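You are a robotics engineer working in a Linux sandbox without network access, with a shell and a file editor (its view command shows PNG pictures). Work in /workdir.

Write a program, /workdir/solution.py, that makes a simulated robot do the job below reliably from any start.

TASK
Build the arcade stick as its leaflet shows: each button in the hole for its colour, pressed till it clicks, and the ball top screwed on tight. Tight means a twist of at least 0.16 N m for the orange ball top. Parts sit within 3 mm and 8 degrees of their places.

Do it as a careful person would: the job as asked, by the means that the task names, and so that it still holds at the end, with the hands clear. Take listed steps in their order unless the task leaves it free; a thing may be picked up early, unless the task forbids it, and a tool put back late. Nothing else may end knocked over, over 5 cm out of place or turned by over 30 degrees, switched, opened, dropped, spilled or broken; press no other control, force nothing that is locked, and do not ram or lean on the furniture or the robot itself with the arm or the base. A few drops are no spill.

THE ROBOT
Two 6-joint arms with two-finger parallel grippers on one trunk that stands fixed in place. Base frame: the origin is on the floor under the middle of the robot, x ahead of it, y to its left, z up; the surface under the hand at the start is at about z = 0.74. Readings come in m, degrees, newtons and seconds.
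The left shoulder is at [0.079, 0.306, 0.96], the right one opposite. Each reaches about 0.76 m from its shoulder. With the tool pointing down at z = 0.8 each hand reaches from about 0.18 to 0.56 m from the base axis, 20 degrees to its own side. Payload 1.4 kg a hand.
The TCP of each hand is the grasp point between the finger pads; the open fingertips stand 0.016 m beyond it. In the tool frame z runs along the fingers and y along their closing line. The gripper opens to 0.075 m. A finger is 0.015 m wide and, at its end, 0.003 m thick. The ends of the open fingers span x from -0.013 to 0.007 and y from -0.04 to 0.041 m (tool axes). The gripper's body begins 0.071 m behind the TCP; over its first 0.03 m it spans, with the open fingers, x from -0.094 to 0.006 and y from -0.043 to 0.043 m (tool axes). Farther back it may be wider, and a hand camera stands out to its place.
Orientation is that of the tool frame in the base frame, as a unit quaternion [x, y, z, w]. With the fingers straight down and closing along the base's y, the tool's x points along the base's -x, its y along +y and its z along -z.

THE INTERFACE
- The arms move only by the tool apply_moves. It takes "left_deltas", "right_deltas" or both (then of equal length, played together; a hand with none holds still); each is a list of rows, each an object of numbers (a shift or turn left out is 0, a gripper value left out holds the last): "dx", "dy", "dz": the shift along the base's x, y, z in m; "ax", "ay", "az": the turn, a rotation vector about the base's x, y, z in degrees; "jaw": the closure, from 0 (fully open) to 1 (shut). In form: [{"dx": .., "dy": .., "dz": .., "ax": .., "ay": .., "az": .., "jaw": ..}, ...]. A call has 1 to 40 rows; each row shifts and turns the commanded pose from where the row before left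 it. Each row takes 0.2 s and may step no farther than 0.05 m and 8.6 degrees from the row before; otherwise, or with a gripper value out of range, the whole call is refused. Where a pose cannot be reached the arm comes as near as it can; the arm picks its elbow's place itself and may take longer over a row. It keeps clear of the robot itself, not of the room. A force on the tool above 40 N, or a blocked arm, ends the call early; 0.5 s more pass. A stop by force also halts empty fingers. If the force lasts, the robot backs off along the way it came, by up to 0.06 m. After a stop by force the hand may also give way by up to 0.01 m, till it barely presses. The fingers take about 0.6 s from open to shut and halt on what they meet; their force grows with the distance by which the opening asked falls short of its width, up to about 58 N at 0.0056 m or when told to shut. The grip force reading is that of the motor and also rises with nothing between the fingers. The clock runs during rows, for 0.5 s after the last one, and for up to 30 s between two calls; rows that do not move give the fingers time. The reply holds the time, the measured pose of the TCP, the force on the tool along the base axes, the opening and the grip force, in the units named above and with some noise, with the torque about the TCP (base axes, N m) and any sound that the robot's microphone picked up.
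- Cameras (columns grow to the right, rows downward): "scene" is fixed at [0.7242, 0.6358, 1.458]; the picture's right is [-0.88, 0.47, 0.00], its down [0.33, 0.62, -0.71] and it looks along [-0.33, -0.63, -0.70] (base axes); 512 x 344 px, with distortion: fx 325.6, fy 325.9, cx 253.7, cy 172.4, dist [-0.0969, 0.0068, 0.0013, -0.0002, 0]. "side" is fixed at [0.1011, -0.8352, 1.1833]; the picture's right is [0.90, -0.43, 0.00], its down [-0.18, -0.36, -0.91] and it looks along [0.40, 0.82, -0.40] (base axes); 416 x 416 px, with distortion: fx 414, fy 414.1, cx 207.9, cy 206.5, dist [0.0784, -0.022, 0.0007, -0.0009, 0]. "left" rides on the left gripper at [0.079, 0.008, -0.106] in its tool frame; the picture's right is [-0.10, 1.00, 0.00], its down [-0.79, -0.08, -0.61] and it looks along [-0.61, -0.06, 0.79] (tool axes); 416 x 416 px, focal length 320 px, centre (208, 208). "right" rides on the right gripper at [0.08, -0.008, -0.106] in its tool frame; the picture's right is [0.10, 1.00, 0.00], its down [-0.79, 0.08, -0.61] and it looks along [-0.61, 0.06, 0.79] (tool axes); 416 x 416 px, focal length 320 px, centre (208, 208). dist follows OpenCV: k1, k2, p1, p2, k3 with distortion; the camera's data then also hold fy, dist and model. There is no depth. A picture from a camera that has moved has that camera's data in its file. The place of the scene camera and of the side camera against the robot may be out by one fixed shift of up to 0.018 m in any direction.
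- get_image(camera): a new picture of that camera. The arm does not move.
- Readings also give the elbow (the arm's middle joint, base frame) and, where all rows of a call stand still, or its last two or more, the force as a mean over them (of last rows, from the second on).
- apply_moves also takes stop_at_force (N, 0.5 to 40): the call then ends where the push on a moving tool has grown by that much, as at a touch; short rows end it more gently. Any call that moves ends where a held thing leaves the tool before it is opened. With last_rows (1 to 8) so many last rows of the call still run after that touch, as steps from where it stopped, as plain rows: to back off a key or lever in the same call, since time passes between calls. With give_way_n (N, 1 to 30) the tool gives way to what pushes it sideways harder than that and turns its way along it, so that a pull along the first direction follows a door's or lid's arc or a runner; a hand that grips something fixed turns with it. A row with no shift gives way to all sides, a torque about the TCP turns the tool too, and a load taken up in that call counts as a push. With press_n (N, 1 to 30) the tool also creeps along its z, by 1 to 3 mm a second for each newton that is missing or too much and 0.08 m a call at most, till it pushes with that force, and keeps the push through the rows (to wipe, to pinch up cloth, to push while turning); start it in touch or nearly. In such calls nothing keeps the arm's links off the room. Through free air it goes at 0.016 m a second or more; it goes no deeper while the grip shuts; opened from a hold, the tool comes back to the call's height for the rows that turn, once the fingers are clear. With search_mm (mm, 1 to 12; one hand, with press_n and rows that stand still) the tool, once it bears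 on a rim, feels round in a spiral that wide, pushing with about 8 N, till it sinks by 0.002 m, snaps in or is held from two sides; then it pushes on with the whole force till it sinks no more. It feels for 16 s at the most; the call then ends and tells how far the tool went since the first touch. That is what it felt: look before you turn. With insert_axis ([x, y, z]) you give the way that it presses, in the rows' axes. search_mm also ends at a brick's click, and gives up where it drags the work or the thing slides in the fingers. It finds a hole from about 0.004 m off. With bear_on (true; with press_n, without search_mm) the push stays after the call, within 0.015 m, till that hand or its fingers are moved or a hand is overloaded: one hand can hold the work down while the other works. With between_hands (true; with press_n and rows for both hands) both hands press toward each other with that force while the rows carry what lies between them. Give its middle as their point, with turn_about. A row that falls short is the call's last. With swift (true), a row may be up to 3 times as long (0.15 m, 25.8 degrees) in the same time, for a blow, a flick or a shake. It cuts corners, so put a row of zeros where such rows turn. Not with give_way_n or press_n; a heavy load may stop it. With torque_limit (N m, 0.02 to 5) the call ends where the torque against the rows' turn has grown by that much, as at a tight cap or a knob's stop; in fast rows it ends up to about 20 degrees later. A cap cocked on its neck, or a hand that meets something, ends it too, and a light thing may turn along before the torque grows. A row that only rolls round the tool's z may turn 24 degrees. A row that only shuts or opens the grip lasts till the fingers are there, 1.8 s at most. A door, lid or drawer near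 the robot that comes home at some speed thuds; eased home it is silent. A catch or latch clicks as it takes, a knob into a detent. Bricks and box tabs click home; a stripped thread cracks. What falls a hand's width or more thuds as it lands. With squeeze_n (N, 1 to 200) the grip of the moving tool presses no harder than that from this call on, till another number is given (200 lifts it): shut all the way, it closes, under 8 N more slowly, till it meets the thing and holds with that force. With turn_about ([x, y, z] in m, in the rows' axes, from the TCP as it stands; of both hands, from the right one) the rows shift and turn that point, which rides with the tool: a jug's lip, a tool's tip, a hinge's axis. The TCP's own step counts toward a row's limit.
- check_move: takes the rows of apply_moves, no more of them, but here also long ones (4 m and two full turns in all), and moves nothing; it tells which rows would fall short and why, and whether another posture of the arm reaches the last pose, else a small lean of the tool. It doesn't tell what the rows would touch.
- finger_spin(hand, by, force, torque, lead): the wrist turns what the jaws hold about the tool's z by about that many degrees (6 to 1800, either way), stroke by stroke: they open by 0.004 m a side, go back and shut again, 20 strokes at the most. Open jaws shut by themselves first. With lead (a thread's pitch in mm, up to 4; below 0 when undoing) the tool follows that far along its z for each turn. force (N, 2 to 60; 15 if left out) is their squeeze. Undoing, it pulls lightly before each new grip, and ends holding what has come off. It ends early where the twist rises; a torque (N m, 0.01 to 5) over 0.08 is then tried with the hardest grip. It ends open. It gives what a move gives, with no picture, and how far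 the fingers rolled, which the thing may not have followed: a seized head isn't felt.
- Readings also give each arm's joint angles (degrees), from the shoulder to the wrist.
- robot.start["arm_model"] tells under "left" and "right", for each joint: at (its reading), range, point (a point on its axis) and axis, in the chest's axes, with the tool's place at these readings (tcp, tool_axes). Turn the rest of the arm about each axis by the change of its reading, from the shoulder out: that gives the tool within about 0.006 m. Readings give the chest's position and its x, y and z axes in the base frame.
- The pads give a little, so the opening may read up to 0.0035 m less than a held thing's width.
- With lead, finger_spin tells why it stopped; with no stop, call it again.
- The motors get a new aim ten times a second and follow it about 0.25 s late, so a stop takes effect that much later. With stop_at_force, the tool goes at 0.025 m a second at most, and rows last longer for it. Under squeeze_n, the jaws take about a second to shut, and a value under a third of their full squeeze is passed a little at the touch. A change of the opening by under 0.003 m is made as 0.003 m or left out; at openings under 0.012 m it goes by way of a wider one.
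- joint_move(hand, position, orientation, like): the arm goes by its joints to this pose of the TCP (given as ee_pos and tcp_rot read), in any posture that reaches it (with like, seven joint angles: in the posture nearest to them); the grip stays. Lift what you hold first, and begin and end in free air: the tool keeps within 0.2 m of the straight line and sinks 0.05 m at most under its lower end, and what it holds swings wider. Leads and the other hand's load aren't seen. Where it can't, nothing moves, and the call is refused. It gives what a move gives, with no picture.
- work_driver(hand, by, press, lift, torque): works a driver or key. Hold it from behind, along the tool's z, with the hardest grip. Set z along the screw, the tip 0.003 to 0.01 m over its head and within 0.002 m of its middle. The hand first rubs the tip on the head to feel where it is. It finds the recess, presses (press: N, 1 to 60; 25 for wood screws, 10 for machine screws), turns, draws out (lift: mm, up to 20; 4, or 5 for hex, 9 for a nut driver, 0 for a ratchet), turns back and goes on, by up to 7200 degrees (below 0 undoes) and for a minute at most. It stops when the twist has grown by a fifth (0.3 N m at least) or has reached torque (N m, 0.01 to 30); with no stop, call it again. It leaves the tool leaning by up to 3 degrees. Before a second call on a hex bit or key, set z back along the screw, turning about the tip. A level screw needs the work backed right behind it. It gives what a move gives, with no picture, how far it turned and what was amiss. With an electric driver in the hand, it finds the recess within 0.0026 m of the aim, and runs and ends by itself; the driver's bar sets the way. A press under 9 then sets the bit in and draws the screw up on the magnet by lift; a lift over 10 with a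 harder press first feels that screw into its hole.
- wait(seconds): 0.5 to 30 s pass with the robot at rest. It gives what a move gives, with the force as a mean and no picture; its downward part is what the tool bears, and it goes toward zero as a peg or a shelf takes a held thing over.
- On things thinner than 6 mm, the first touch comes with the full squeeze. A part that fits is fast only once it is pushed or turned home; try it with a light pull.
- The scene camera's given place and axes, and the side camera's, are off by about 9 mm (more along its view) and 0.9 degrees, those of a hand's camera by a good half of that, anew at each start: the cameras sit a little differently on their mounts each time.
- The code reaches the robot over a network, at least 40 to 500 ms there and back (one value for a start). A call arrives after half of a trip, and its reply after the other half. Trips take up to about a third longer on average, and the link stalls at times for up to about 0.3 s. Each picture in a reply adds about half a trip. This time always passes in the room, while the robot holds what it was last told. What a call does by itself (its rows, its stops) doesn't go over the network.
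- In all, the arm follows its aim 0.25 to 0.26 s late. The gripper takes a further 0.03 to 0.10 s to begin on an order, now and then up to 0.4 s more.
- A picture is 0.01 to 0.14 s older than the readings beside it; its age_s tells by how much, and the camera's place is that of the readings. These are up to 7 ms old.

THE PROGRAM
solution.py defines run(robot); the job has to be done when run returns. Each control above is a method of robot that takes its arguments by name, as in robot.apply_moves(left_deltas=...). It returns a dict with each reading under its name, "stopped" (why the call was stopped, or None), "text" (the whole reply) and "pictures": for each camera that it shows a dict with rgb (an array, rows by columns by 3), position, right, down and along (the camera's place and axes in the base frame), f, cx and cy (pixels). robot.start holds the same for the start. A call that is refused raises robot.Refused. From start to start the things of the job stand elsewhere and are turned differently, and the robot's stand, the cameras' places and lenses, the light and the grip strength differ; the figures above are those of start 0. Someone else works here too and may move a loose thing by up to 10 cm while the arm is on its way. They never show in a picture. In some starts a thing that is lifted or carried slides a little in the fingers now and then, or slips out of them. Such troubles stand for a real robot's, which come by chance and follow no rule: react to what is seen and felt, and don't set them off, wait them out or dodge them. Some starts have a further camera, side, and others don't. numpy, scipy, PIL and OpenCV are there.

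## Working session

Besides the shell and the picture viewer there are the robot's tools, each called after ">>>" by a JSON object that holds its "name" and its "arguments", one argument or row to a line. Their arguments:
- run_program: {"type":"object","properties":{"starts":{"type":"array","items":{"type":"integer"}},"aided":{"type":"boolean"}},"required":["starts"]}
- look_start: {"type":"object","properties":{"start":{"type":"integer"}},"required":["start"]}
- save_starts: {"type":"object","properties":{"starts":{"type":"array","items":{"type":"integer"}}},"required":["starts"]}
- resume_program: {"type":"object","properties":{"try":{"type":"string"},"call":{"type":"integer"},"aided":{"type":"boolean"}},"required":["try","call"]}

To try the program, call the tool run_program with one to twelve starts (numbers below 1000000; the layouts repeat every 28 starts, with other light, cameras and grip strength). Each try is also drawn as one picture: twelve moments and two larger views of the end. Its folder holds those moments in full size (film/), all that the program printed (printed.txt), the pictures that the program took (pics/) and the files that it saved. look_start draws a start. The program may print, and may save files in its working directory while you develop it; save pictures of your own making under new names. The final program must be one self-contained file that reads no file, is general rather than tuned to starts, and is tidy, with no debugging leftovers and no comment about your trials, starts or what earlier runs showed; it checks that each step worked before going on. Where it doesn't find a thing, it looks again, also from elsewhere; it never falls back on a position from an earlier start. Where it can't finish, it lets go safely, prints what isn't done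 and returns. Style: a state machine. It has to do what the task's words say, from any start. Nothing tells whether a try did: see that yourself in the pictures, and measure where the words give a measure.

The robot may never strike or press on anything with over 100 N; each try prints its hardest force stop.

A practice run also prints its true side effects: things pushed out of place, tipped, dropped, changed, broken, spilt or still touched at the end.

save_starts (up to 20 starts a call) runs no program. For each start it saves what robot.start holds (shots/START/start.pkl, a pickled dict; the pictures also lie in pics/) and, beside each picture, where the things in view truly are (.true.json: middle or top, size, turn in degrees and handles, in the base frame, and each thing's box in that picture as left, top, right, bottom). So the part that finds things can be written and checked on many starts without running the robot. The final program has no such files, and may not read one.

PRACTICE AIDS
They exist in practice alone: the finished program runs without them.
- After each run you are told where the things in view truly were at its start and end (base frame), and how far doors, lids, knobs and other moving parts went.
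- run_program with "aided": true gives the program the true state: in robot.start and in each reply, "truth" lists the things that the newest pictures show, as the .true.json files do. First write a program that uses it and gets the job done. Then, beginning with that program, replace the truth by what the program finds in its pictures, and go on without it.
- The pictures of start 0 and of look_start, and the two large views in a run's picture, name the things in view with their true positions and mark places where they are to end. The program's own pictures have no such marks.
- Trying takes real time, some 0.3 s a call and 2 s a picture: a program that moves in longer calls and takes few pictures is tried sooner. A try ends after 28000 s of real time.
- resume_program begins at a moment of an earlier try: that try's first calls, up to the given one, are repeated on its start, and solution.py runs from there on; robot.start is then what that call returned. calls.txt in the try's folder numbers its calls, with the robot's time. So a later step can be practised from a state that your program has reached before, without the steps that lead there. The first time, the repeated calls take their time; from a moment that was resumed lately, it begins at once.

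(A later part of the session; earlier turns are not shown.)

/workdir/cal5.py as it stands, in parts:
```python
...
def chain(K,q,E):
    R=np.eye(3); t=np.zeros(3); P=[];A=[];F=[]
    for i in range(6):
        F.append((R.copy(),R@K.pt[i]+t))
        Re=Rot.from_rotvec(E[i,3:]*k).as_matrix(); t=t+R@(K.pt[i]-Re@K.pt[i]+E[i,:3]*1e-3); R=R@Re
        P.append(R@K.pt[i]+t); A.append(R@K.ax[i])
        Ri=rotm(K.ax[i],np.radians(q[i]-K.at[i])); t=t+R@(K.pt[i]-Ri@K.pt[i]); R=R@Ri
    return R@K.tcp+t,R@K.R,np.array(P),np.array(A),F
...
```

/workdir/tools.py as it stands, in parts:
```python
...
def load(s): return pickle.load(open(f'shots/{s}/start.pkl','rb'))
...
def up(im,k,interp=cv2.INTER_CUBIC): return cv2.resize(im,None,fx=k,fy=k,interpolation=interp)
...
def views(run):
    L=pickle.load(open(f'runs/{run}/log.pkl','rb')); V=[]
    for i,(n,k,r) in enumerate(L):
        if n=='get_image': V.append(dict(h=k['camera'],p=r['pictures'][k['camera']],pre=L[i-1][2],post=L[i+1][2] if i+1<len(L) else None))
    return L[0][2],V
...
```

View /workdir/v/a.png

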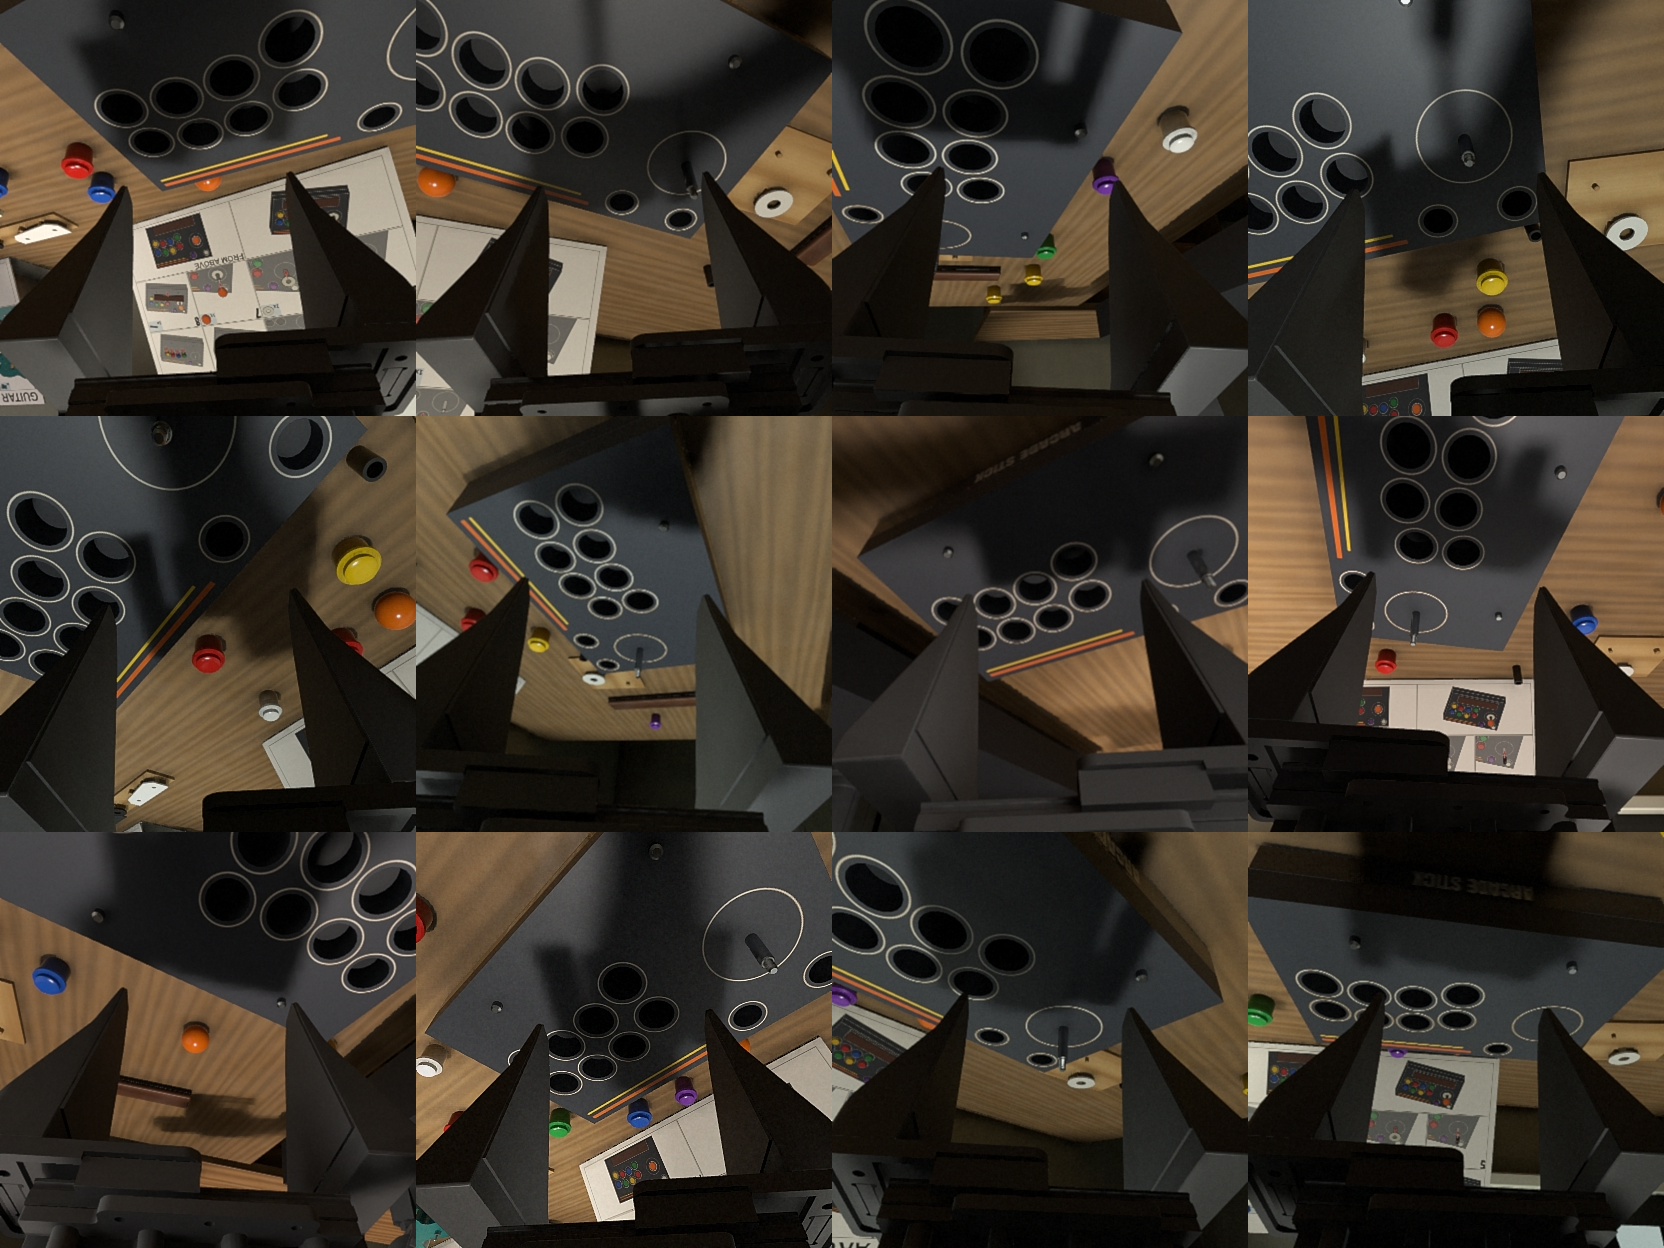

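```bash
cd /workdir && df -h . | tail -1; free -g | head -2; du -sh runs/*; ls runs/007_start2 runs/007_start2/pics; head -5 runs/007_start2/calls.txt | cut -c1-250; python3 -c "
from tools import *
s=load(0); print(s['arm_model']['left']); print({k:v for k,v in s['pictures']['left'].items() if k!='rgb'}); print(s.keys())
L=pickle.load(open('runs/007_start2/log.pkl','rb'))
for i in (4,5): print(L[i][0],{k:v for k,v in L[i][2].items() if k not in('truth','pictures')})
print(pickle.load(open('CAL2.pkl','rb'))['005_start2','left'][5])
"; cat cal3.py | head -20
```

```text
/dev/vda        252G  2.0G   80G   3% /
               total        used        free      shared  buff/cache   available
Mem:               3           0           3           0           0           3
1.1M	runs/003_start14
18M	runs/004_start0
71M	runs/005_start12
70M	runs/005_start18
70M	runs/005_start2
73M	runs/005_start35
7.5M	runs/006_start0
8.9M	runs/007_start2
runs/007_start2:
calls.txt
film
film.png
log.pkl
pics
printed.txt
solution.py

runs/007_start2/pics:
000_left.json
000_left.png
000_right.json
000_right.png
000_scene.json
000_scene.png
000_side.json
000_side.png
100_scene.json
100_scene.png
101_side.json
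101_side.png
1 3.3 s apply_moves
2 4.6 s apply_moves
3 5.7 s apply_moves
4 9.3 s apply_moves
5 10.5 s wait
{'at': [-18.39, 6.22, 0.0, 98.68, 74.87, 90.65, -18.3], 'range': [[-148.0, 173.0], [-88.0, 118.0], [0.0, 0.0], [2.0, 175.0], [-88.0, 88.0], [2.0, 178.0], [-118.0, 118.0]], 'point': [[0.06, 0.3, -0.0409], [0.079, 0.3063, 0.0], [0.079, 0.3063, 0.0], [0.1061, 0.3153, 0.2624], [0.3455, 0.3949, 0.2574], [0.3832, 0.4074, 0.1835], [0.3457, 0.3954, 0.1481]], 'axis': [[0.0, 0.0, -1.0], [-0.3154, 0.949, 0.0], [0.0, 0.0, 0.0], [-0.3154, 0.949, 0.0], [-0.3154, 0.949, 0.0], [0.949, 0.3154, 0.0038], [-0.0001, -0.012, 0.9999]], 'slides': [False, False, False, False, False, False, False], 'tcp': [0.3017, 0.3969, 0.0171], 'tool_axes': [[-1.0, -0.0015, -0.0001], [-0.0015, 0.9999, 0.012], [0.0001, 0.012, -0.9999]]}
{'position': array([0.2219, 0.4036, 1.0829]), 'right': array([0.096 , 0.9953, 0.011 ]), 'down': array([ 0.7877, -0.0826,  0.6105]), 'along': array([ 0.6085, -0.05  , -0.792 ]), 'f': 320.2, 'cx': 208.0, 'cy': 208.0, 'age_s': 0.043}
dict_keys(['stopped', 'text', 'clock', 'left_ee_pos', 'left_tcp_rot', 'left_wrist_force', 'left_ft_torque', 'left_gripper_width', 'left_grip_force', 'left_joint angles', 'left_elbow', 'right_ee_pos', 'right_tcp_rot', 'right_wrist_force', 'right_ft_torque', 'right_gripper_width', 'right_grip_force', 'right_joint angles', 'right_elbow', 'chest position', 'chest axes', 'pictures', 'arm_model'])
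apply_moves {'stopped': "stopped in row 15 (left hand): the force on the tool changed by as much as was asked; the commanded pose now lies on the row's line, as far along as the tool got", 'text': "clock: 9.3\nleft_ee_pos: [0.6001, 0.5009, 0.7593]\nleft_tcp_rot: [-0.153, 0.953, 0.04, 0.258]\nleft_wrist_force: [0.1, -0.4, -0.2]\nleft_ft_torque: [0.0, 0.0, 0.02]\nleft_gripper_width: 0.0\nleft_grip_force: 40.0\nleft_joint angles: [-20.7, 63.9, 0.0, 60.0, 26.0, 88.6, -2.0]\nleft_elbow: [0.3011, 0.391, 1.0758]\nright_ee_pos: [0.3383, -0.2044, 0.9792]\nright_tcp_rot: [-0.001, 1.0, 0.004, 0.003]\nright_wrist_force: [0.4, 0.6, -0.4]\nright_ft_torque: [0.01, 0.0, 0.02]\nright_gripper_width: 0.075\nright_grip_force: 0.0\nright_joint angles: [16.3, 13.6, 0.0, 89.4, 76.5, 89.7, 16.2]\nright_elbow: [0.1392, -0.2771, 1.217]\nleft joints allow a turn about the tool's z of: [110.0, -120.0]\nchest position: [0.0001, -0.0001, 0.9601]\nchest axes: [[1.0, 0.0, 0.0], [0.0, 1.0, 0.0], [0.0, 0.0, 1.0]]\nstopped in row 15 (left hand): the force on the tool changed by as much as was asked; the commanded pose now lies on the row's line, as far along as the tool got", 'clock': 9.3, 'left_ee_pos': [0.6001, 0.5009, 0.7593], 'left_tcp_rot': [-0.153, 0.953, 0.04, 0.258], 'left_wrist_force': [0.1, -0.4, -0.2], 'left_ft_torque': [0.0, 0.0, 0.02], 'left_gripper_width': 0.0, 'left_grip_force': 40.0, 'left_joint angles': [-20.7, 63.9, 0.0, 60.0, 26.0, 88.6, -2.0], 'left_elbow': [0.3011, 0.391, 1.0758], 'right_ee_pos': [0.3383, -0.2044, 0.9792], 'right_tcp_rot': [-0.001, 1.0, 0.004, 0.003], 'right_wrist_force': [0.4, 0.6, -0.4], 'right_ft_torque': [0.01, 0.0, 0.02], 'right_gripper_width': 0.075, 'right_grip_force': 0.0, 'right_joint angles': [16.3, 13.6, 0.0, 89.4, 76.5, 89.7, 16.2], 'right_elbow': [0.1392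, -0.2771, 1.217], "left joints allow a turn about the tool's z of": [110.0, -120.0], 'chest position': [0.0001, -0.0001, 0.9601], 'chest axes': [[1.0, 0.0, 0.0], [0.0, 1.0, 0.0], [0.0, 0.0, 1.0]], 'stopped in row 15 (left hand)': "the force on the tool changed by as much as was asked; the commanded pose now lies on the row's line, as far along as the tool got"}
wait {'stopped': None, 'text': 'clock: 10.5\nleft_ee_pos: [0.6001, 0.5009, 0.7593]\nleft_tcp_rot: [-0.153, 0.953, 0.04, 0.258]\nleft_wrist_force: [-0.2, 0.2, 0.0]\nleft_mean force: [-0.09, -0.36, -0.11]\nleft_ft_torque: [-0.02, -0.03, 0.01]\nleft_gripper_width: 0.0\nleft_grip_force: 40.4\nleft_joint angles: [-20.7, 63.9, 0.0, 60.0, 26.0, 88.6, -2.0]\nleft_elbow: [0.3011, 0.391, 1.0758]\nright_ee_pos: [0.3383, -0.2044, 0.9792]\nright_tcp_rot: [-0.001, 1.0, 0.004, 0.003]\nright_wrist_force: [-0.2, 0.2, -0.3]\nright_mean force: [0.07, -0.14, 0.16]\nright_ft_torque: [0.03, -0.02, -0.02]\nright_gripper_width: 0.075\nright_grip_force: 0.0\nright_joint angles: [16.3, 13.6, 0.0, 89.4, 76.5, 89.7, 16.2]\nright_elbow: [0.1392, -0.2771, 1.217]\nchest position: [0.0001, -0.0001, 0.9601]\nchest axes: [[1.0, 0.0, 0.0], [0.0, 1.0, 0.0], [0.0, 0.0, 1.0]]', 'clock': 10.5, 'left_ee_pos': [0.6001, 0.5009, 0.7593], 'left_tcp_rot': [-0.153, 0.953, 0.04, 0.258], 'left_wrist_force': [-0.2, 0.2, 0.0], 'left_mean force': [-0.09, -0.36, -0.11], 'left_ft_torque': [-0.02, -0.03, 0.01], 'left_gripper_width': 0.0, 'left_grip_force': 40.4, 'left_joint angles': [-20.7, 63.9, 0.0, 60.0, 26.0, 88.6, -2.0], 'left_elbow': [0.3011, 0.391, 1.0758], 'right_ee_pos': [0.3383, -0.2044, 0.9792], 'right_tcp_rot': [-0.001, 1.0, 0.004, 0.003], 'right_wrist_force': [-0.2, 0.2, -0.3], 'right_mean force': [0.07, -0.14, 0.16], 'right_ft_torque': [0.03, -0.02, -0.02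], 'right_gripper_width': 0.075, 'right_grip_force': 0.0, 'right_joint angles': [16.3, 13.6, 0.0, 89.4, 76.5, 89.7, 16.2], 'right_elbow': [0.1392, -0.2771, 1.217], 'chest position': [0.0001, -0.0001, 0.9601], 'chest axes': [[1.0, 0.0, 0.0], [0.0, 1.0, 0.0], [0.0, 0.0, 1.0]]}
(array([[-0.096365  , -0.78244479, -0.61521861],
       [ 0.99532911, -0.07935917, -0.05497351],
       [-0.0058095 , -0.61764251,  0.78643752]]), array([ 0.08736633,  0.00824746, -0.11087759]))
from cal import *
out=pickle.load(open('fits.pkl','rb'))
MOUNT={}
def data(run):
    st,V=views(run); cc,yaw=case_truth(st); Rc=Rot.from_euler('z',yaw,degrees=True).as_matrix(); cc[2]=ZT; D={'left':[],'right':[]}
    for h in D:
        ms=[]
        for v in V:
            if v['h']!=h: continue
            p=v['p']; r=v['post']; R=Rot.from_quat(r[h+'_tcp_rot']).as_matrix(); t=np.array(r[h+'_ee_pos'])
            ms.append(np.r_[R.T@(p['position']-t),Rot.from_matrix(R.T@np.array([p['right'],p['down'],p['along']]).T).as_rotvec()])
        m=np.median(ms,0); MOUNT[h]=(Rot.from_rotvec(m[3:]).as_matrix(),m[:3]); K=Kin(st,h)
        for f in out[run]:
            v=V[f['i']]
            if v['h']!=h: continue
            R0=Rc@f['R0']; c0=Rc@f['c0']+cc; Rt=R0@MOUNT[h][0].T; t=c0-Rt@MOUNT[h][1]
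            qr=np.array(v['post'][h+'_joint angles'])[[0,1,3,4,5,6]]; q,e=K.ik(t,Rt,qr)
            qprev=np.array(V[f['i']-1]['post'][h+'_joint angles'])[[0,1,3,4,5,6]]
            D[h].append(dict(q=q,qr=qr,Rt=Rt,t=t,R=Rc@f['R'],c=Rc@f['c']+cc,n=len(f['k']),K=K,M=MOUNT[h],cc=cc,dq=q-qprev,F=v['post'][h+'_wrist_force']))
    return D
```

```bash
mkdir -p /workdir/src && cd /workdir/src && cat > m0_head.py <<'EOF'
"""Builds the arcade stick as its leaflet shows.

The program is a state machine (see Builder). It finds the case, calibrates the arms against
the rings printed on it, surveys the table for the parts, and then fits them in the leaflet's
order. Every part is measured before it is taken, in the hand, and once more where it sits.
Lengths are in metres and angles in radians, unless a name or a factor says otherwise.
"""
import itertools
from dataclasses import dataclass, field

import cv2
import numpy as np
from scipy.spatial.transform import Rotation

MM = 1e-3
DEG = np.pi / 180
UP = np.array([0.0, 0.0, 1.0])
SIDES = ('left', 'right')

# The case, in its own frame: origin in the middle of its top, x toward the buttons and
# y toward the stripes.
TABLE = 0.74
CASE_HALF = np.array([150, 100]) * MM
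CASE_HEIGHT = 57 * MM
STICK = np.array([-95, 15]) * MM
SMALL_HOLES = np.array([(-125, 77), (-60, 77)]) * MM
BIG_HOLES = np.array([(-5, 22), (36, 34), (77, 34), (118, 26),
                      (-5, -20), (36, -8), (77, -8), (118, -16)]) * MM
PEGS = np.array([(-80, -74), (80, -74)]) * MM
RINGS = ([(c, 15.55 * MM) for c in SMALL_HOLES] + [(c, 18.55 * MM) for c in BIG_HOLES]
         + [(STICK, 33.65 * MM)])
STRIPES = np.array([(-30, 141, 90.3, 5), (-20, 141, 81, 3.5)]) * MM   # x from, x to, y, width


# ---------------------------------------------------------------------------------------------
# Rigid transforms, as (stacks of) 4 x 4 matrices

def rigid(rotation, position):
    rotation, position = np.asarray(rotation, float), np.asarray(position, float)
    pose = np.zeros(np.broadcast_shapes(rotation.shape[:-2], position.shape[:-1]) + (4, 4))
    pose[..., :3, :3], pose[..., :3, 3], pose[..., 3, 3] = rotation, position, 1
    return pose


def shift(x=0.0, y=0.0, z=0.0):
    return rigid(np.eye(3), np.stack(np.broadcast_arrays(x, y, z), -1))


def turn(axis, angle):
    """A turn about the axis 'x', 'y' or 'z'."""
    i, j = {'x': (1, 2), 'y': (2, 0), 'z': (0, 1)}[axis]
    pose = np.tile(np.eye(4), np.shape(angle) + (1, 1))
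    pose[..., i, i] = pose[..., j, j] = np.cos(angle)
    pose[..., j, i], pose[..., i, j] = np.sin(angle), -np.sin(angle)
    return pose


def invert(pose):
    back = np.swapaxes(pose[..., :3, :3], -1, -2)
    return rigid(back, -(back @ pose[..., :3, 3:])[..., 0])


def carry(pose, points):
    """Points (n x 3) taken along by a pose, or by each of a stack of poses."""
    return points @ np.swapaxes(pose[..., :3, :3], -1, -2) + pose[..., None, :3, 3]


def displaced(pose, step):
    """The pose, shifted by step[:3] and turned about its own origin by step[3:] (base axes)."""
    step = np.asarray(step, float)
    spin = Rotation.from_rotvec(step[..., 3:].reshape(-1, 3)).as_matrix()
    spin = spin.reshape(step.shape[:-1] + (3, 3))
    return rigid(spin @ pose[..., :3, :3], pose[..., :3, 3] + step[..., :3])


def step_between(start, end):
    """The step for which displaced(start, step) is end."""
    spin = end[..., :3, :3] @ np.swapaxes(start[..., :3, :3], -1, -2)
    angles = Rotation.from_matrix(spin.reshape(-1, 3, 3)).as_rotvec()
    return np.concatenate([end[..., :3, 3] - start[..., :3, 3],
                           angles.reshape(spin.shape[:-1])], -1)


def length(vectors):
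    return np.linalg.norm(vectors, axis=-1)


def unit(vectors):
    return vectors / (length(vectors)[..., None] + 1e-12)


def wrap(angle):
    return (angle + np.pi) % (2 * np.pi) - np.pi


def cross_matrix(v):
    return np.array([[0, -v[2], v[1]], [v[2], 0, -v[0]], [-v[1], v[0], 0]])


def transfer(source, target):
    """Maps a step about the point source to the same motion as a step about the point target."""
    matrix = np.eye(6)
    matrix[:3, 3:] = -cross_matrix(np.asarray(target) - source)
    return matrix


FINGERS_DOWN = turn('y', np.pi)


def tool_pose(position, heading, pitch):
    """The tool, with its fingers leaning by pitch from straight down toward the heading."""
    return rigid(np.eye(3), position) @ turn('z', heading) @ turn('y', -pitch) @ FINGERS_DOWN


EOF
cat > m1_arm.py <<'EOF'
# ---------------------------------------------------------------------------------------------
# The arms: kinematics, calibration and motion

class Chain:
    """The nominal kinematics of an arm. Points in the arm's plane are complex: reach + i height."""

    def __init__(self, start, side):
        model = start['arm_model'][side]
        joints = [0, 1, 3, 4, 5, 6]
        chest = rigid(np.transpose(start['chest axes']), start['chest position'])
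        points = carry(chest, np.array(model['point'])[joints])
        at = np.array(model['at'])[joints] * DEG
        axis = chest[:3, :3] @ model['axis'][5]
        wrist = points[4] + axis * ((points[5] - points[4]) @ axis)
        self.limits = np.array(model['range'])[joints].T * DEG
        self.base = points[0] * [1, 1, 0]
        flat = carry(turn('z', at[0]), np.vstack([points[1:4], wrist]) - self.base) @ [1, 0, 1j]
        self.shoulder = flat[0]
        self.links = np.diff(flat) * np.exp(1j * np.cumsum(at[1:4]))
        self.first_pose = chest @ rigid(np.transpose(model['tool_axes']), model['tcp'])
        self.hand = -carry(invert(self.first_pose), wrist[None])[0]

    def flat_joints(self, q):
        """The elbow, the forearm's end and the wrist's middle in the arm's plane."""
        return self.shoulder + np.cumsum(self.links * np.exp(-1j * np.cumsum(q[..., 1:4], -1)), -1)

    def joint_places(self, q):
        flat, heading = self.flat_joints(q), -q[..., :1]
        return self.base + np.stack([flat.real * np.cos(heading), flat.real * np.sin(heading),
                                     flat.imag], -1)

    def forward(self, q):
        return (rigid(np.eye(3), self.joint_places(q)[..., 2, :]) @ turn('z', -q[..., 0])
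                @ turn('y', q[..., 1:4].sum(-1) - np.pi) @ turn('x', q[..., 4] - np.pi / 2)
                @ turn('z', q[..., 5]) @ FINGERS_DOWN @ shift(*self.hand))

    def inverse(self, pose):
        """The joint angles for a pose; out of reach, those of the stretched arm."""
        wrist = pose[..., :3, 3] - pose[..., :3, :3] @ self.hand - self.base
        q1 = -np.arctan2(wrist[..., 1], wrist[..., 0])
        m = turn('z', q1) @ pose @ FINGERS_DOWN
        total = np.arctan2(m[..., 0, 2], m[..., 2, 2]) + np.pi
        q5 = np.pi / 2 - np.arcsin(np.clip(m[..., 1, 2], -1, 1))
        q6 = np.arctan2(m[..., 1, 0], m[..., 1, 1])
        upper, fore, last = self.links
        span = length(wrist[..., :2]) + 1j * wrist[..., 2] - last * np.exp(-1j * total)
        span = span - self.shoulder
        bend = (abs(span) ** 2 - abs(upper) ** 2 - abs(fore) ** 2) / (2 * abs(upper * fore))
        q3 = np.angle(fore / upper) + np.arccos(np.clip(bend, -1, 1))
        q2 = np.angle((upper + fore * np.exp(-1j * q3)) / span)
        return np.stack([q1, q2, q3, total - q2 - q3, q5, q6], -1)

    def slack(self, q):
        """How far the joints are from their limits, and the elbow from being nearly straight."""
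        to_limits = np.minimum(q - self.limits[0], self.limits[1] - q).min(-1)
        bend = q[..., 2] - np.angle(self.links[1] / self.links[0])
        return np.minimum(to_limits, (bend - 14 * DEG) / 2)

    def gravity(self, q):
        """Rough torques (N m) of the arm's weight on its joints 2 to 5."""
        elbow, forearm, wrist = np.moveaxis(self.flat_joints(q).real, -1, 0)
        lean, roll = q[..., 1:4].sum(-1), q[..., 4]
        hand = wrist + 0.069 * np.sin(lean) * np.sin(roll)
        joints = [self.shoulder.real, elbow, forearm]
        masses = [(1.0, (joints[0] + elbow) / 2), (0.9, (elbow + forearm) / 2),
                  (0.4, (forearm + wrist) / 2), (1.05, hand)]
        torques = [sum(m * (r - joints[k]) for m, r in masses[k:]) for k in range(3)]
        return 9.81 * np.stack(torques + [-1.05 * 0.069 * np.cos(lean) * np.cos(roll)], -1)


# What lies between an arm's readings and its true pose: a step of its base, offsets of its six
# joints, the give of joints 2 to 5 per N m, and a step of its camera on the tool.
BASE, OFFSETS, GIVE, MOUNT = slice(0, 6), slice(6, 12), slice(12, 16), slice(16, 22)
ERROR_MEAN = np.r_[0, 0, 0, 0, -0.9 * DEG, 0, np.zeros(6),
                   np.array([0.05, 0.02, 0.33, 0.65]) * DEG, np.zeros(6)]
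ERROR_SPREAD = np.r_[[4 * MM] * 3, np.array([0.25, 0.4, 0.4]) * DEG,
                     np.array([0.4, 0.5, 0.4, 3.3, 1.8, 3.0, 0.02, 0.04, 0.12, 0.15]) * DEG,
                     [5 * MM] * 3, [0.5 * DEG] * 3]
UNMODELLED = np.r_[[0.4 * MM] * 3, [0.07 * DEG] * 3]
BACKLASH = 0.1 * DEG


class Arm:
    """One arm. Poses are true ones unless they are called readings."""

    def __init__(self, link, side):
        self.link, self.side = link, side
        self.chain = Chain(link.state, side)
        self.given_mount = invert(self.chain.first_pose) @ camera_pose(link.state['pictures'][side])
        self.pivot = tool_pose(self.chain.base + [0.29, 0, 0.8], 0, 0)
        self.errors, self.error_spread = ERROR_MEAN.copy(), np.diag(ERROR_SPREAD)
        self.sightings, self.finger_fit = [], None
        self.calibrated = False

    # -- the error model

    def bent(self, q, errors):
        give = errors[..., GIVE] * self.chain.gravity(q)
        return q + errors[..., OFFSETS] + np.pad(give, [(0, 0)] * (give.ndim - 1) + [(1, 1)])

    def base_pose(self, errors):
        """The arm's base, which is set so that the tool is about right at the pivot."""
        there = self.chain.forward(self.bent(self.chain.inverse(self.pivot), errors))
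        return (displaced(rigid(np.eye(3), self.pivot[:3, 3]), errors[..., BASE])
                @ rigid(np.eye(3), -there[..., :3, 3]))

    def true_pose(self, q, errors=None):
        errors = self.errors if errors is None else errors
        return self.base_pose(errors) @ self.chain.forward(self.bent(q, errors))

    def joints_for(self, pose):
        """The joint readings at which the tool truly has the pose."""
        wanted = self.chain.inverse(invert(self.base_pose(self.errors)) @ pose)
        q = wanted - self.errors[OFFSETS]
        for _ in range(2):
            q = q + wanted - self.bent(q, self.errors)
        return q

    def slack(self, q):
        bend = self.bent(q, self.errors)[..., 2] - np.angle(self.chain.links[1] / self.chain.links[0])
        return np.minimum(self.chain.slack(q), (bend - 10 * DEG) / 2)

    def mount(self, errors=None):
        return displaced(self.given_mount, (self.errors if errors is None else errors)[..., MOUNT])

    def camera(self, q, errors=None):
        return self.true_pose(q, errors) @ self.mount(errors)

    def play(self, q):
        """Steps of the camera (as columns) that the error model cannot foresee."""
        camera, tool = self.camera(q)[:3, 3], self.true_pose(q)[:3, 3]
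        return np.c_[transfer(tool, camera) * UNMODELLED,
                     transfer(self.chain.base, camera)[:, 5] * BACKLASH]

    def doubt(self, q):
        """Steps of the camera (as columns) that span all that is unknown about its pose."""
        trials = self.camera(q, self.errors + 0.1 * self.error_spread.T)
        return np.c_[10 * step_between(self.camera(q), trials).T, self.play(q)]

    def calibrate(self, case, case_spread):
        """Fits the errors to the sightings of the case and of the fingers; returns the case's pose."""
        q = np.array([s.q for s in self.sightings])
        seen = case @ np.array([s.camera for s in self.sightings])
        weights = np.array([np.linalg.inv(np.linalg.cholesky(s.noise)) for s in self.sightings])
        spread = np.r_[ERROR_SPREAD, case_spread]
        mean = np.r_[ERROR_MEAN, np.zeros(6)]

        def misfits(x):
            x = x * spread + mean
            moved = displaced(case, x[:, None, 22:]) @ invert(case) @ seen
            steps = step_between(moved, self.camera(q, x[:, None, :22]))
            steps = (weights @ steps[..., None])[..., 0]
            if self.finger_fit is None:
                return steps
            mount, weight = self.finger_fit
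            fingers = step_between(mount, self.mount(x[:, :22])) @ weight.T
            return np.concatenate([steps, fingers[:, None]], 1)

        x = np.zeros(len(mean))
        for tolerance in (1e4, 1e4, 100, 30, 30, 30):
            trials = misfits(x + 1e-3 * np.eye(len(x) + 1, len(x), -1))
            trust = 1 / np.sqrt(1 + (trials[0] ** 2).sum(-1, keepdims=True) / tolerance)
            slope = ((trials[1:] - trials[0]) * trust / 1e-3).reshape(len(x), -1)
            information = slope @ slope.T + np.eye(len(x))
            x = x - np.linalg.solve(information, slope @ (trials[0] * trust).ravel() + x)
        self.errors = (x * spread + mean)[:22]
        self.error_spread = ERROR_SPREAD[:, None] * np.linalg.cholesky(
            np.linalg.inv(information)[:22, :22])
        self.misfits = length(trials[0])
        return displaced(case, x[22:] * case_spread)

    # -- readings

    def read(self, name):
        return self.link.state[f'{self.side}_{name}']

    @property
    def reading(self):
        return rigid(Rotation.from_quat(self.read('tcp_rot')).as_matrix(), self.read('ee_pos'))

    @property
    def q(self):
        return self.chain.inverse(self.reading)

    @property
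    def pose(self):
        return self.true_pose(self.q)

    @property
    def opening(self):
        return self.read('gripper_width')

    # -- motion

    def rows(self, rows, **options):
        return self.link.call('apply_moves', **{f'{self.side}_deltas': rows}, **options)

    def follow(self, path, opening=None, stride=40 * MM, swing=7 * DEG, rest=0, **options):
        """Goes through the joint readings of the path; returns why it was stopped, if it was."""
        rows, last = [], self.reading
        for pose in self.chain.forward(np.atleast_2d(path)):
            step = step_between(last, pose)
            count = int(max(length(step[:3]) / stride, length(step[3:]) / swing)) + 1
            values = (step / count / [1, 1, 1, DEG, DEG, DEG]).tolist()
            rows += [dict(zip(('dx', 'dy', 'dz', 'ax', 'ay', 'az'), values)) for _ in range(count)]
            last = pose
        rows += [{'dx': 0.0} for _ in range(rest)]
        if opening is not None:
            rows[0]['jaw'] = jaw_for(opening)
        for first in range(0, len(rows), 40):
            stopped = self.rows(rows[first:first + 40], **options)['stopped']
            if stopped:
                return stopped
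        return None

    def go(self, pose, **options):
        """Goes straight to a pose."""
        return self.follow(self.joints_for(pose), **options)

    def settle(self, pose, tolerance=0.5 * MM, tries=4):
        """Works off what the joints' friction has left between the tool and a pose nearby."""
        for _ in range(tries):
            step = step_between(self.pose, pose)
            if length(step[:3]) < tolerance and length(step[3:]) < 0.6 * DEG:
                return
            self.go(pose, rest=1)

    def set_opening(self, opening, **options):
        return self.rows([{'jaw': jaw_for(opening)}], **options)


FULL_OPENING = 75 * MM


def jaw_for(opening):
    return float(np.clip(1 - opening / FULL_OPENING, 0, 1))


class Link:
    """The robot, with its newest readings and what its microphone has picked up."""

    def __init__(self, robot):
        self.robot, self.state = robot, dict(robot.start)

    def call(self, name, **arguments):
        reply = getattr(self.robot, name)(**arguments)
        self.state.update(reply)
        return reply


EOF
cat > m2_see.py <<'EOF'
# ---------------------------------------------------------------------------------------------
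# Pictures, and fitting models to them

def camera_pose(picture):
    axes = np.transpose([picture['right'], picture['down'], picture['along']])
    return rigid(Rotation.from_matrix(axes).as_matrix(), picture['position'])


class View:
    """A picture with the pose of its camera; from a hand camera, also with the arm's state."""

    def __init__(self, picture, arm=None):
        self.rgb = np.asarray(picture['rgb'], np.float32)
        self.grey = self.rgb.mean(2)
        self.size = np.array(self.grey.shape[::-1])
        self.focal = np.array([picture['f'], picture.get('fy', picture['f'])])
        self.centre = np.array([picture['cx'], picture['cy']]) - 0.5
        self.distortion = np.array(picture.get('dist', np.zeros(5)), float)
        self.pose, self.arm = camera_pose(picture), arm
        self.hidden = np.zeros(self.grey.shape, np.uint8)
        if arm:
            self.q = arm.chain.inverse(self.pose @ invert(arm.given_mount))
            self.opening = arm.opening
            self.relocate()

    def relocate(self):
        """Takes the camera's pose from the arm's error model, and masks the hand."""
        self.pose = self.arm.camera(self.q)
        self.hidden[:] = 0
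        self.hide(carry(self.tool, piece) for piece in hand_pieces(self.opening))

    @property
    def tool(self):
        return self.pose @ invert(self.arm.mount())

    @property
    def eye(self):
        return self.pose[:3, 3]

    def project(self, points):
        """Pixels of points; those behind the camera land far outside the picture."""
        local = (points - self.eye) @ self.pose[:3, :3]
        flat = local[..., :2] / np.maximum(local[..., 2:], 0.2 * length(local)[..., None])
        if self.distortion.any():
            k1, k2, p1, p2, k3 = self.distortion
            x, y = flat[..., 0], flat[..., 1]
            r = np.minimum(x * x + y * y, 1.5)
            gain = 1 + r * (k1 + r * (k2 + r * k3))
            flat = np.stack([x * gain + 2 * p1 * x * y + p2 * (r + 2 * x * x),
                             y * gain + 2 * p2 * x * y + p1 * (r + 2 * y * y)], -1)
        return flat * self.focal + self.centre

    def rays(self, pixels):
        matrix = np.array([[self.focal[0], 0, self.centre[0]], [0, self.focal[1], self.centre[1]],
                           [0, 0, 1]])
        flat = cv2.undistortPoints(np.reshape(pixels, (-1, 1, 2)).astype(float), matrix,
                                   self.distortion)[:, 0]
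        return unit(np.c_[flat, np.ones(len(flat))] @ self.pose[:3, :3].T)

    def on_level(self, pixels, height):
        rays = self.rays(pixels)
        return self.eye + rays * (height - self.eye[2]) / np.minimum(rays[:, 2:], -1e-3)

    def hide(self, pieces, mask=None):
        """Masks the outlines of convex pieces."""
        for piece in pieces:
            hull = cv2.convexHull(np.rint(self.project(piece) * 8).astype(np.int32))
            cv2.fillConvexPoly(self.hidden if mask is None else mask, hull, 1, shift=3)

    def shows(self, pixels, margin=3, mask=None):
        """Whether pixels lie in the picture and clear of what is masked."""
        mask = self.hidden if mask is None else mask
        if margin:
            mask = cv2.dilate(mask, np.ones((2 * margin + 1, 2 * margin + 1), np.uint8))
        inside = ((pixels >= margin) & (pixels <= self.size - 1 - margin)).all(-1)
        u, v = np.moveaxis(np.rint(np.clip(pixels, 0, self.size - 1)).astype(int), -1, 0)
        return inside & (mask[v, u] == 0)


def sample(image, pixels, smooth=cv2.INTER_CUBIC):
    """The image at an array (n x m x 2) of pixels."""
    return cv2.remap(image, pixels.astype(np.float32), None, smooth,
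                     borderMode=cv2.BORDER_REPLICATE)


def profiles(image, pixels, normals, offsets):
    """The image across edges, at offsets along their normals, averaged a little along the edges."""
    across = pixels[:, None] + offsets[..., None] * normals[:, None]
    along = (normals[:, ::-1] * [1, -1])[:, None]
    return sum(sample(image, across + k * along) for k in (-1, 0, 1)) / 3


def peaks(score, offsets):
    """For each row of scores, the index of its peak and the offset there, between the steps."""
    index = np.clip(score.argmax(1), 1, len(offsets) - 2)
    before, at, after = (score[np.arange(len(index)), index + k] for k in (-1, 0, 1))
    fraction = np.clip(0.5 * (before - after) / np.minimum(before - 2 * at + after, -1e-9), -1, 1)
    return index, offsets[index] + fraction * (offsets[1] - offsets[0])


def normals_of(view, points, tangents):
    """Pixels of points on lines, and the lines' normals in the picture."""
    pixels = view.project(points)
    along = unit(view.project(points + 1e-4 * tangents) - pixels)
    return pixels, along[:, ::-1] * [1, -1]


@dataclass
class Edges:
    """Model points, the pixels where their edges were found, and how many were looked for."""
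    points: np.ndarray
    pixels: np.ndarray
    normals: np.ndarray
    sought: int


@dataclass
class Fit:
    pose: np.ndarray
    noise: np.ndarray      # covariance of a step of the pose
    matched: int
    sought: int
    surprise: float        # how many spreads the pose lies from the guess

    @property
    def share(self):
        return self.matched / max(self.sought, 1)

    def spread(self, point=None):
        """The largest standard deviation of the pose's origin, or of another point."""
        move = transfer(self.pose[:3, 3], self.pose[:3, 3] if point is None else point)[:3]
        return np.sqrt(np.linalg.eigvalsh(move @ self.noise @ move.T)[-1])


def fit_model(views, guess, doubt, find_edges, reaches, guess_noise=None):
    """Fits a model's pose to pictures.

    The columns of doubt are the steps by which the guess may be off (one spread each).
    find_edges(view, pose, reach) looks for the model's edges within so many pixels.
    """
    x, pose = np.zeros(doubt.shape[1]), guess
    information, matched, sought = np.eye(len(x)), 0, 0
    for reach in reaches:
        found = [(view, find_edges(view, pose, reach)) for view in views]
        for scale in (reach / 2, reach / 4, max(reach / 8, 0.35)):
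            misses, slopes = [], []
            for view, edges in found:
                trials = displaced(guess, (x + 1e-3 * np.eye(len(x) + 1, len(x), -1)) @ doubt.T)
                miss = ((view.project(carry(trials, edges.points)) - edges.pixels)
                        * edges.normals).sum(-1)
                misses.append(miss[0])
                slopes.append((miss[1:] - miss[0]) / 1e-3)
            miss, slope = np.concatenate(misses), np.concatenate(slopes, 1)
            weighted = slope / (1 + (miss / scale) ** 2) / max(scale, 0.6) ** 2
            information = weighted @ slope.T + np.eye(len(x))
            x = x - np.linalg.solve(information, weighted @ miss + x)
        pose = displaced(guess, doubt @ x)
        matched, sought = int((abs(miss) < 0.8).sum()), sum(edges.sought for _, edges in found)
    return Fit(pose, doubt @ np.linalg.solve(information, doubt.T), matched, sought, length(x))


# -- the fingers

def finger_points(points, opening):
    """Points of a finger (mm; y from its pad outward) for both fingers, in the tool's frame."""
    points = np.array(points, float) * MM + [0, opening / 2, 0]
    return [points, points * [1, -1, 1]]


def box_corners(low, high):
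    return np.array(list(itertools.product(*zip(low, high))), float)


def hand_pieces(opening):
    """Convex pieces that cover the hand as its camera sees it."""
    tip = [(6, 0, 15.5), (-6, 0, 15.5), (6, 3, 15), (-6, 3, 15), (-10.6, 0, 10), (6, 8.6, -16),
           (6, 0, -16), (-30.3, 0, -20)]
    root = [(6, 8.6, -16), (6, 0, -16), (-30.3, 0, -20), (6, 14.5, -28), (6, 24, -50),
            (6, 32, -72), (6, -2, -72), (-65, 0, -72)]
    body = box_corners((-94, -60, -100), (6, 60, -62)) * MM
    return finger_points(tip, opening) + finger_points(root, opening) + [body]


FINGER_EDGES = [((-30.3, 0, -20), (-10.6, 0, 10), 14), ((-3, 0, 15), (4, 0, 15), 3),
                ((6, 3.8, 8), (6, 8.6, -16), 14), ((5.85, 14.5, -28), (6.3, 23.2, -50), 8)]


def find_finger_edges(view, pose, reach):
    """The outline of the dark fingers against what is brighter."""
    local = np.vstack([np.linspace(a, b, n) for a, b, n in FINGER_EDGES])
    tangents = np.vstack([np.tile(unit(np.subtract(b, a)), (n, 1)) for a, b, n in FINGER_EDGES])
    points = np.vstack(finger_points(local, view.opening))
    tangents = np.vstack([-tangents, tangents * [1, -1, 1]])
    pixels, normals = normals_of(view, carry(pose, points), tangents @ pose[:3, :3].T)
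    offsets = np.arange(-reach - 1, reach + 1.01, 0.25)
    values = profiles(view.grey, pixels, normals, offsets)
    rise = values[:, 8:] - values[:, :-8]
    _, offset = peaks(rise, offsets[4:-4])
    good = rise.max(1) > 8
    return Edges(points[good], (pixels + offset[:, None] * normals)[good], normals[good], len(good))


# -- the case

def case_lines():
    """Points along the light lines printed on the case, with their tangents and widths."""
    rows = []
    for (x, y), radius in RINGS:
        angle = np.linspace(0, 2 * np.pi, int(radius / (0.6 * MM)), endpoint=False)
        c, s, zero = np.cos(angle), np.sin(angle), 0 * angle
        rows.append(np.c_[x + radius * c, y + radius * s, zero, -s, c, zero, zero + 1.2 * MM])
    for first, last, y, width in STRIPES:
        rows.append([(x, y, 0, 1, 0, 0, width) for x in np.arange(first + 5 * MM, last - 4 * MM, 9 * MM)])
    rows = np.vstack(rows)
    return rows[:, :3], rows[:, 3:6], rows[:, 6]


CASE_LINES = case_lines()


def find_case_lines(view, pose, reach):
    points, tangents, widths = CASE_LINES
    places, tangents = carry(pose, points), tangents @ pose[:3, :3].T
    pixels, normals = normals_of(view, places, tangents)
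    sideways = view.project(places + np.cross(tangents, pose[:3, 2]) * widths[:, None] / 2) - pixels
    half = np.maximum(abs((sideways * normals).sum(1)), 1.0)
    seen = view.shows(pixels, margin=4)
    if not seen.any():
        return Edges(points[seen], pixels[seen], normals[seen], 0)
    points, pixels, normals, half = points[seen], pixels[seen], normals[seen], half[seen, None]
    offsets = np.arange(-reach - 0.5, reach + 0.51, 0.5)
    a, b, c, d = (profiles(view.grey, pixels, normals, offsets + k)
                  for k in (-half - 0.8, -half + 0.8, half - 0.8, half + 0.8))
    contrast = np.minimum(b - a, c - d) / (np.maximum(a, d) + 8)
    best, _ = peaks(np.minimum(contrast, 0.6) + 0.05 * contrast - 0.1 * abs(offsets) / reach, offsets)
    near = abs(offsets - offsets[best, None]) <= 1.5
    index, offset = peaks((b - a + c - d) * near, offsets)
    good = contrast[np.arange(len(index)), index] > 0.1
    return Edges(points[good], (pixels + offset[:, None] * normals)[good], normals[good], len(good))


def ridge_image(view):
    """High where the picture has thin, light lines."""
    light = cv2.GaussianBlur(np.log(view.grey + 8), (0, 0), 0.7)
    ridges = np.minimum(light - cv2.morphologyEx(light, cv2.MORPH_OPEN, np.ones((7, 7))), 0.5)
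    return ridges * (view.hidden == 0)


def lock_on_case(view, guess, doubt):
    """Tries poses of the case within the doubt; returns those whose rings best meet light lines."""
    ridges = ridge_image(view)
    ridges = cv2.GaussianBlur(ridges, (0, 0), 2) - cv2.GaussianBlur(ridges, (0, 0), 8)
    slide, pad = 20, 64
    ridges = np.pad(cv2.resize(ridges, None, fx=0.5, fy=0.5, interpolation=cv2.INTER_AREA), pad)
    windows = np.lib.stride_tricks.sliding_window_view(ridges, (2 * slide + 1,) * 2)
    points = CASE_LINES[0][CASE_LINES[2] < 2 * MM][::2]
    draws = np.random.default_rng(0).normal(size=(120, doubt.shape[1])) * 1.3
    results = []
    for pose in displaced(guess, np.vstack([0 * draws[0], draws]) @ doubt.T):
        pixels = view.project(carry(pose, points))
        corner = np.rint(pixels / 2 - 0.25).astype(int) + pad - slide
        keep = ((corner >= 0) & (corner < windows.shape[1::-1])).all(1)
        if keep.sum() < 20:
            continue
        score = windows[corner[keep, 1], corner[keep, 0]].sum(0)
        v, u = np.unravel_index(score.argmax(), score.shape)
        middle = pixels[keep].mean(0)
        old, new = view.rays([middle, middle + 2 * np.array([u - slide, v - slide])])
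        swing = transfer(view.eye, pose[:3, 3])[:, 3:] @ np.cross(old, new)
        results.append((score.max(), displaced(pose, swing)))
    return [pose for _, pose in sorted(results, key=lambda result: -result[0])[:3]]


@dataclass
class Sighting:
    """The camera's pose against the case, with its covariance, at some joint readings."""
    q: np.ndarray
    camera: np.ndarray
    noise: np.ndarray


WIDE_DOUBT = np.diag([15 * MM] * 3 + [4 * DEG] * 3)


def sight_case(view, case, case_spread):
    """Measures the camera against the case, which is expected at about that pose; or None."""
    doubt = np.c_[transfer(view.eye, case[:3, 3]) @ view.arm.doubt(view.q), np.diag(case_spread)]
    middle = view.on_level(view.centre, case[2, 3])[0]
    blur = np.sqrt(((transfer(case[:3, 3], middle) @ doubt)[:3] ** 2).sum())
    guesses = [case] if blur < 3 * MM else lock_on_case(view, case, doubt)
    fits = [fit_model([view], guess, WIDE_DOUBT, find_case_lines, (6, 5, 4, 3, 2, 2))
            for guess in guesses]
    fit = max(fits, key=lambda f: f.matched, default=None)
    if fit is None or fit.matched < 70 or fit.share < 0.65:
        return None
    to_camera, play = transfer(fit.pose[:3, 3], view.eye), view.arm.play(view.q)
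    return Sighting(view.q, invert(fit.pose) @ view.pose,
                    to_camera @ fit.noise @ to_camera.T + play @ play.T)


def fit_fingers(arm, views):
    """Measures the camera's pose on the tool from the outline of the fingers."""
    for view in views:
        view.pose = arm.given_mount
    doubt = transfer(arm.given_mount[:3, 3], np.zeros(3)) * ERROR_SPREAD[MOUNT] * 2
    guesses = [fit_model(views, shift(*start), doubt, find_finger_edges, (20, 14, 8, 5, 3, 2, 2))
               for start in np.vstack([np.zeros(3), np.eye(3), -np.eye(3)]) * 5 * MM]
    fit = max(guesses, key=lambda f: f.matched)
    for view in views:
        view.relocate()
    if fit.share < 0.3:
        return None
    mount = invert(fit.pose) @ arm.given_mount
    to_camera = transfer(np.zeros(3), mount[:3, 3])
    noise = to_camera @ (fit.noise * len(views) + np.diag([0.1 * MM] * 3 + [0] * 3) ** 2) @ to_camera.T
    return mount, np.linalg.inv(np.linalg.cholesky(noise))


EOF
cd .. && cat > dev.py <<'EOF'
"helpers for offline work: core = the modules of src in one namespace"
import glob, pickle, sys, time, types, numpy as np, cv2
from tools import up, save, grid, load, truth
np.set_printoptions(precision=3, suppress=True, linewidth=170)
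def core(files=None):
    m = types.ModuleType('core'); sys.modules['core'] = m
    for f in files or sorted(glob.glob('/workdir/src/m*.py')): exec(compile(open(f).read(), f, 'exec'), m.__dict__)
    return m
C = core(); globals().update({k: v for k, v in C.__dict__.items() if not k.startswith('__')})
def case_of(T):
    c = [x for x in T if 'case' in x['name']][0]
    return shift(*c['centre'][:2], 0.797) @ turn('z', c['yaw'] * DEG)
class Fake:
    def __init__(s, st): s.start = st
EOF
cat > t1.py <<'EOF'
from dev import *
from tools import views
CAL=pickle.load(open('CAL2.pkl','rb'))
for run in ['005_start2','005_start12','005_start18','005_start35']:
    st,V=views(run); link=Link(Fake(st))
    for h in SIDES:
        link.state=dict(st); arm=Arm(link,h); case=case_of(st['truth']); sp=np.r_[10*MM,10*MM,1e-6,1e-6,1e-6,2*DEG]
        print(run,h,'fk',step_between(arm.chain.forward(arm.q),arm.reading)*1e3, (arm.q/DEG-np.array(st[h+'_joint angles'])[[0,1,3,4,5,6]]).round(2))
        vs=[v for v in V if v['h']==h][:36]; t=time.time()
        idx=np.random.default_rng(1).permutation(36)
        W=[View(vs[i]['p'],arm) for i in idx]
        arm.finger_fit=fit_fingers(arm,W[:8]); t1=time.time()-t
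        m=CAL[run,h][5]; print('  fingers',step_between(rigid(*m),arm.finger_fit[0])/np.r_[[MM]*3,[DEG]*3], 't %.1f'%t1)
        c2=case; n=0; errs=[]
        for v in W:
            v.relocate(); s=sight_case(v,c2,sp*(1 if not arm.sightings else 0.01))
            if s is None: errs.append(-1); continue
            mid=v.tool[:3,3]; e=(transfer(v.eye,mid)@step_between(v.pose,c2@s.camera)); errs.append(length(e[:3])*1e3)
            if len(arm.sightings)<10: arm.sightings.append(s); c2=arm.calibrate(case,sp)
        print('  ',np.array(errs).round(1),'t %.1f'%(time.time()-t)); print('  misfit',arm.misfits.round(1),'case',step_between(case,c2)[[0,1,5]]/[MM,MM,DEG])
EOF
python3 t1.py
```

```text
005_start2 left fk [ 0. -0. -0. -0.  0.  0.] [-0.03  0.05 -0.06  0.    0.05  0.09]Traceback (most recent call last):
  File "/workdir/t1.py", line 13, in <module>
    m=CAL[run,h][5]; print('  fingers',step_between(rigid(*m),arm.finger_fit[0])/np.r_[[MM]*3,[DEG]*3], 't %.1f'%t1)
                                                              ~~~~~~~~~~~~~~^^^
TypeError: 'NoneType' object is not subscriptable
```

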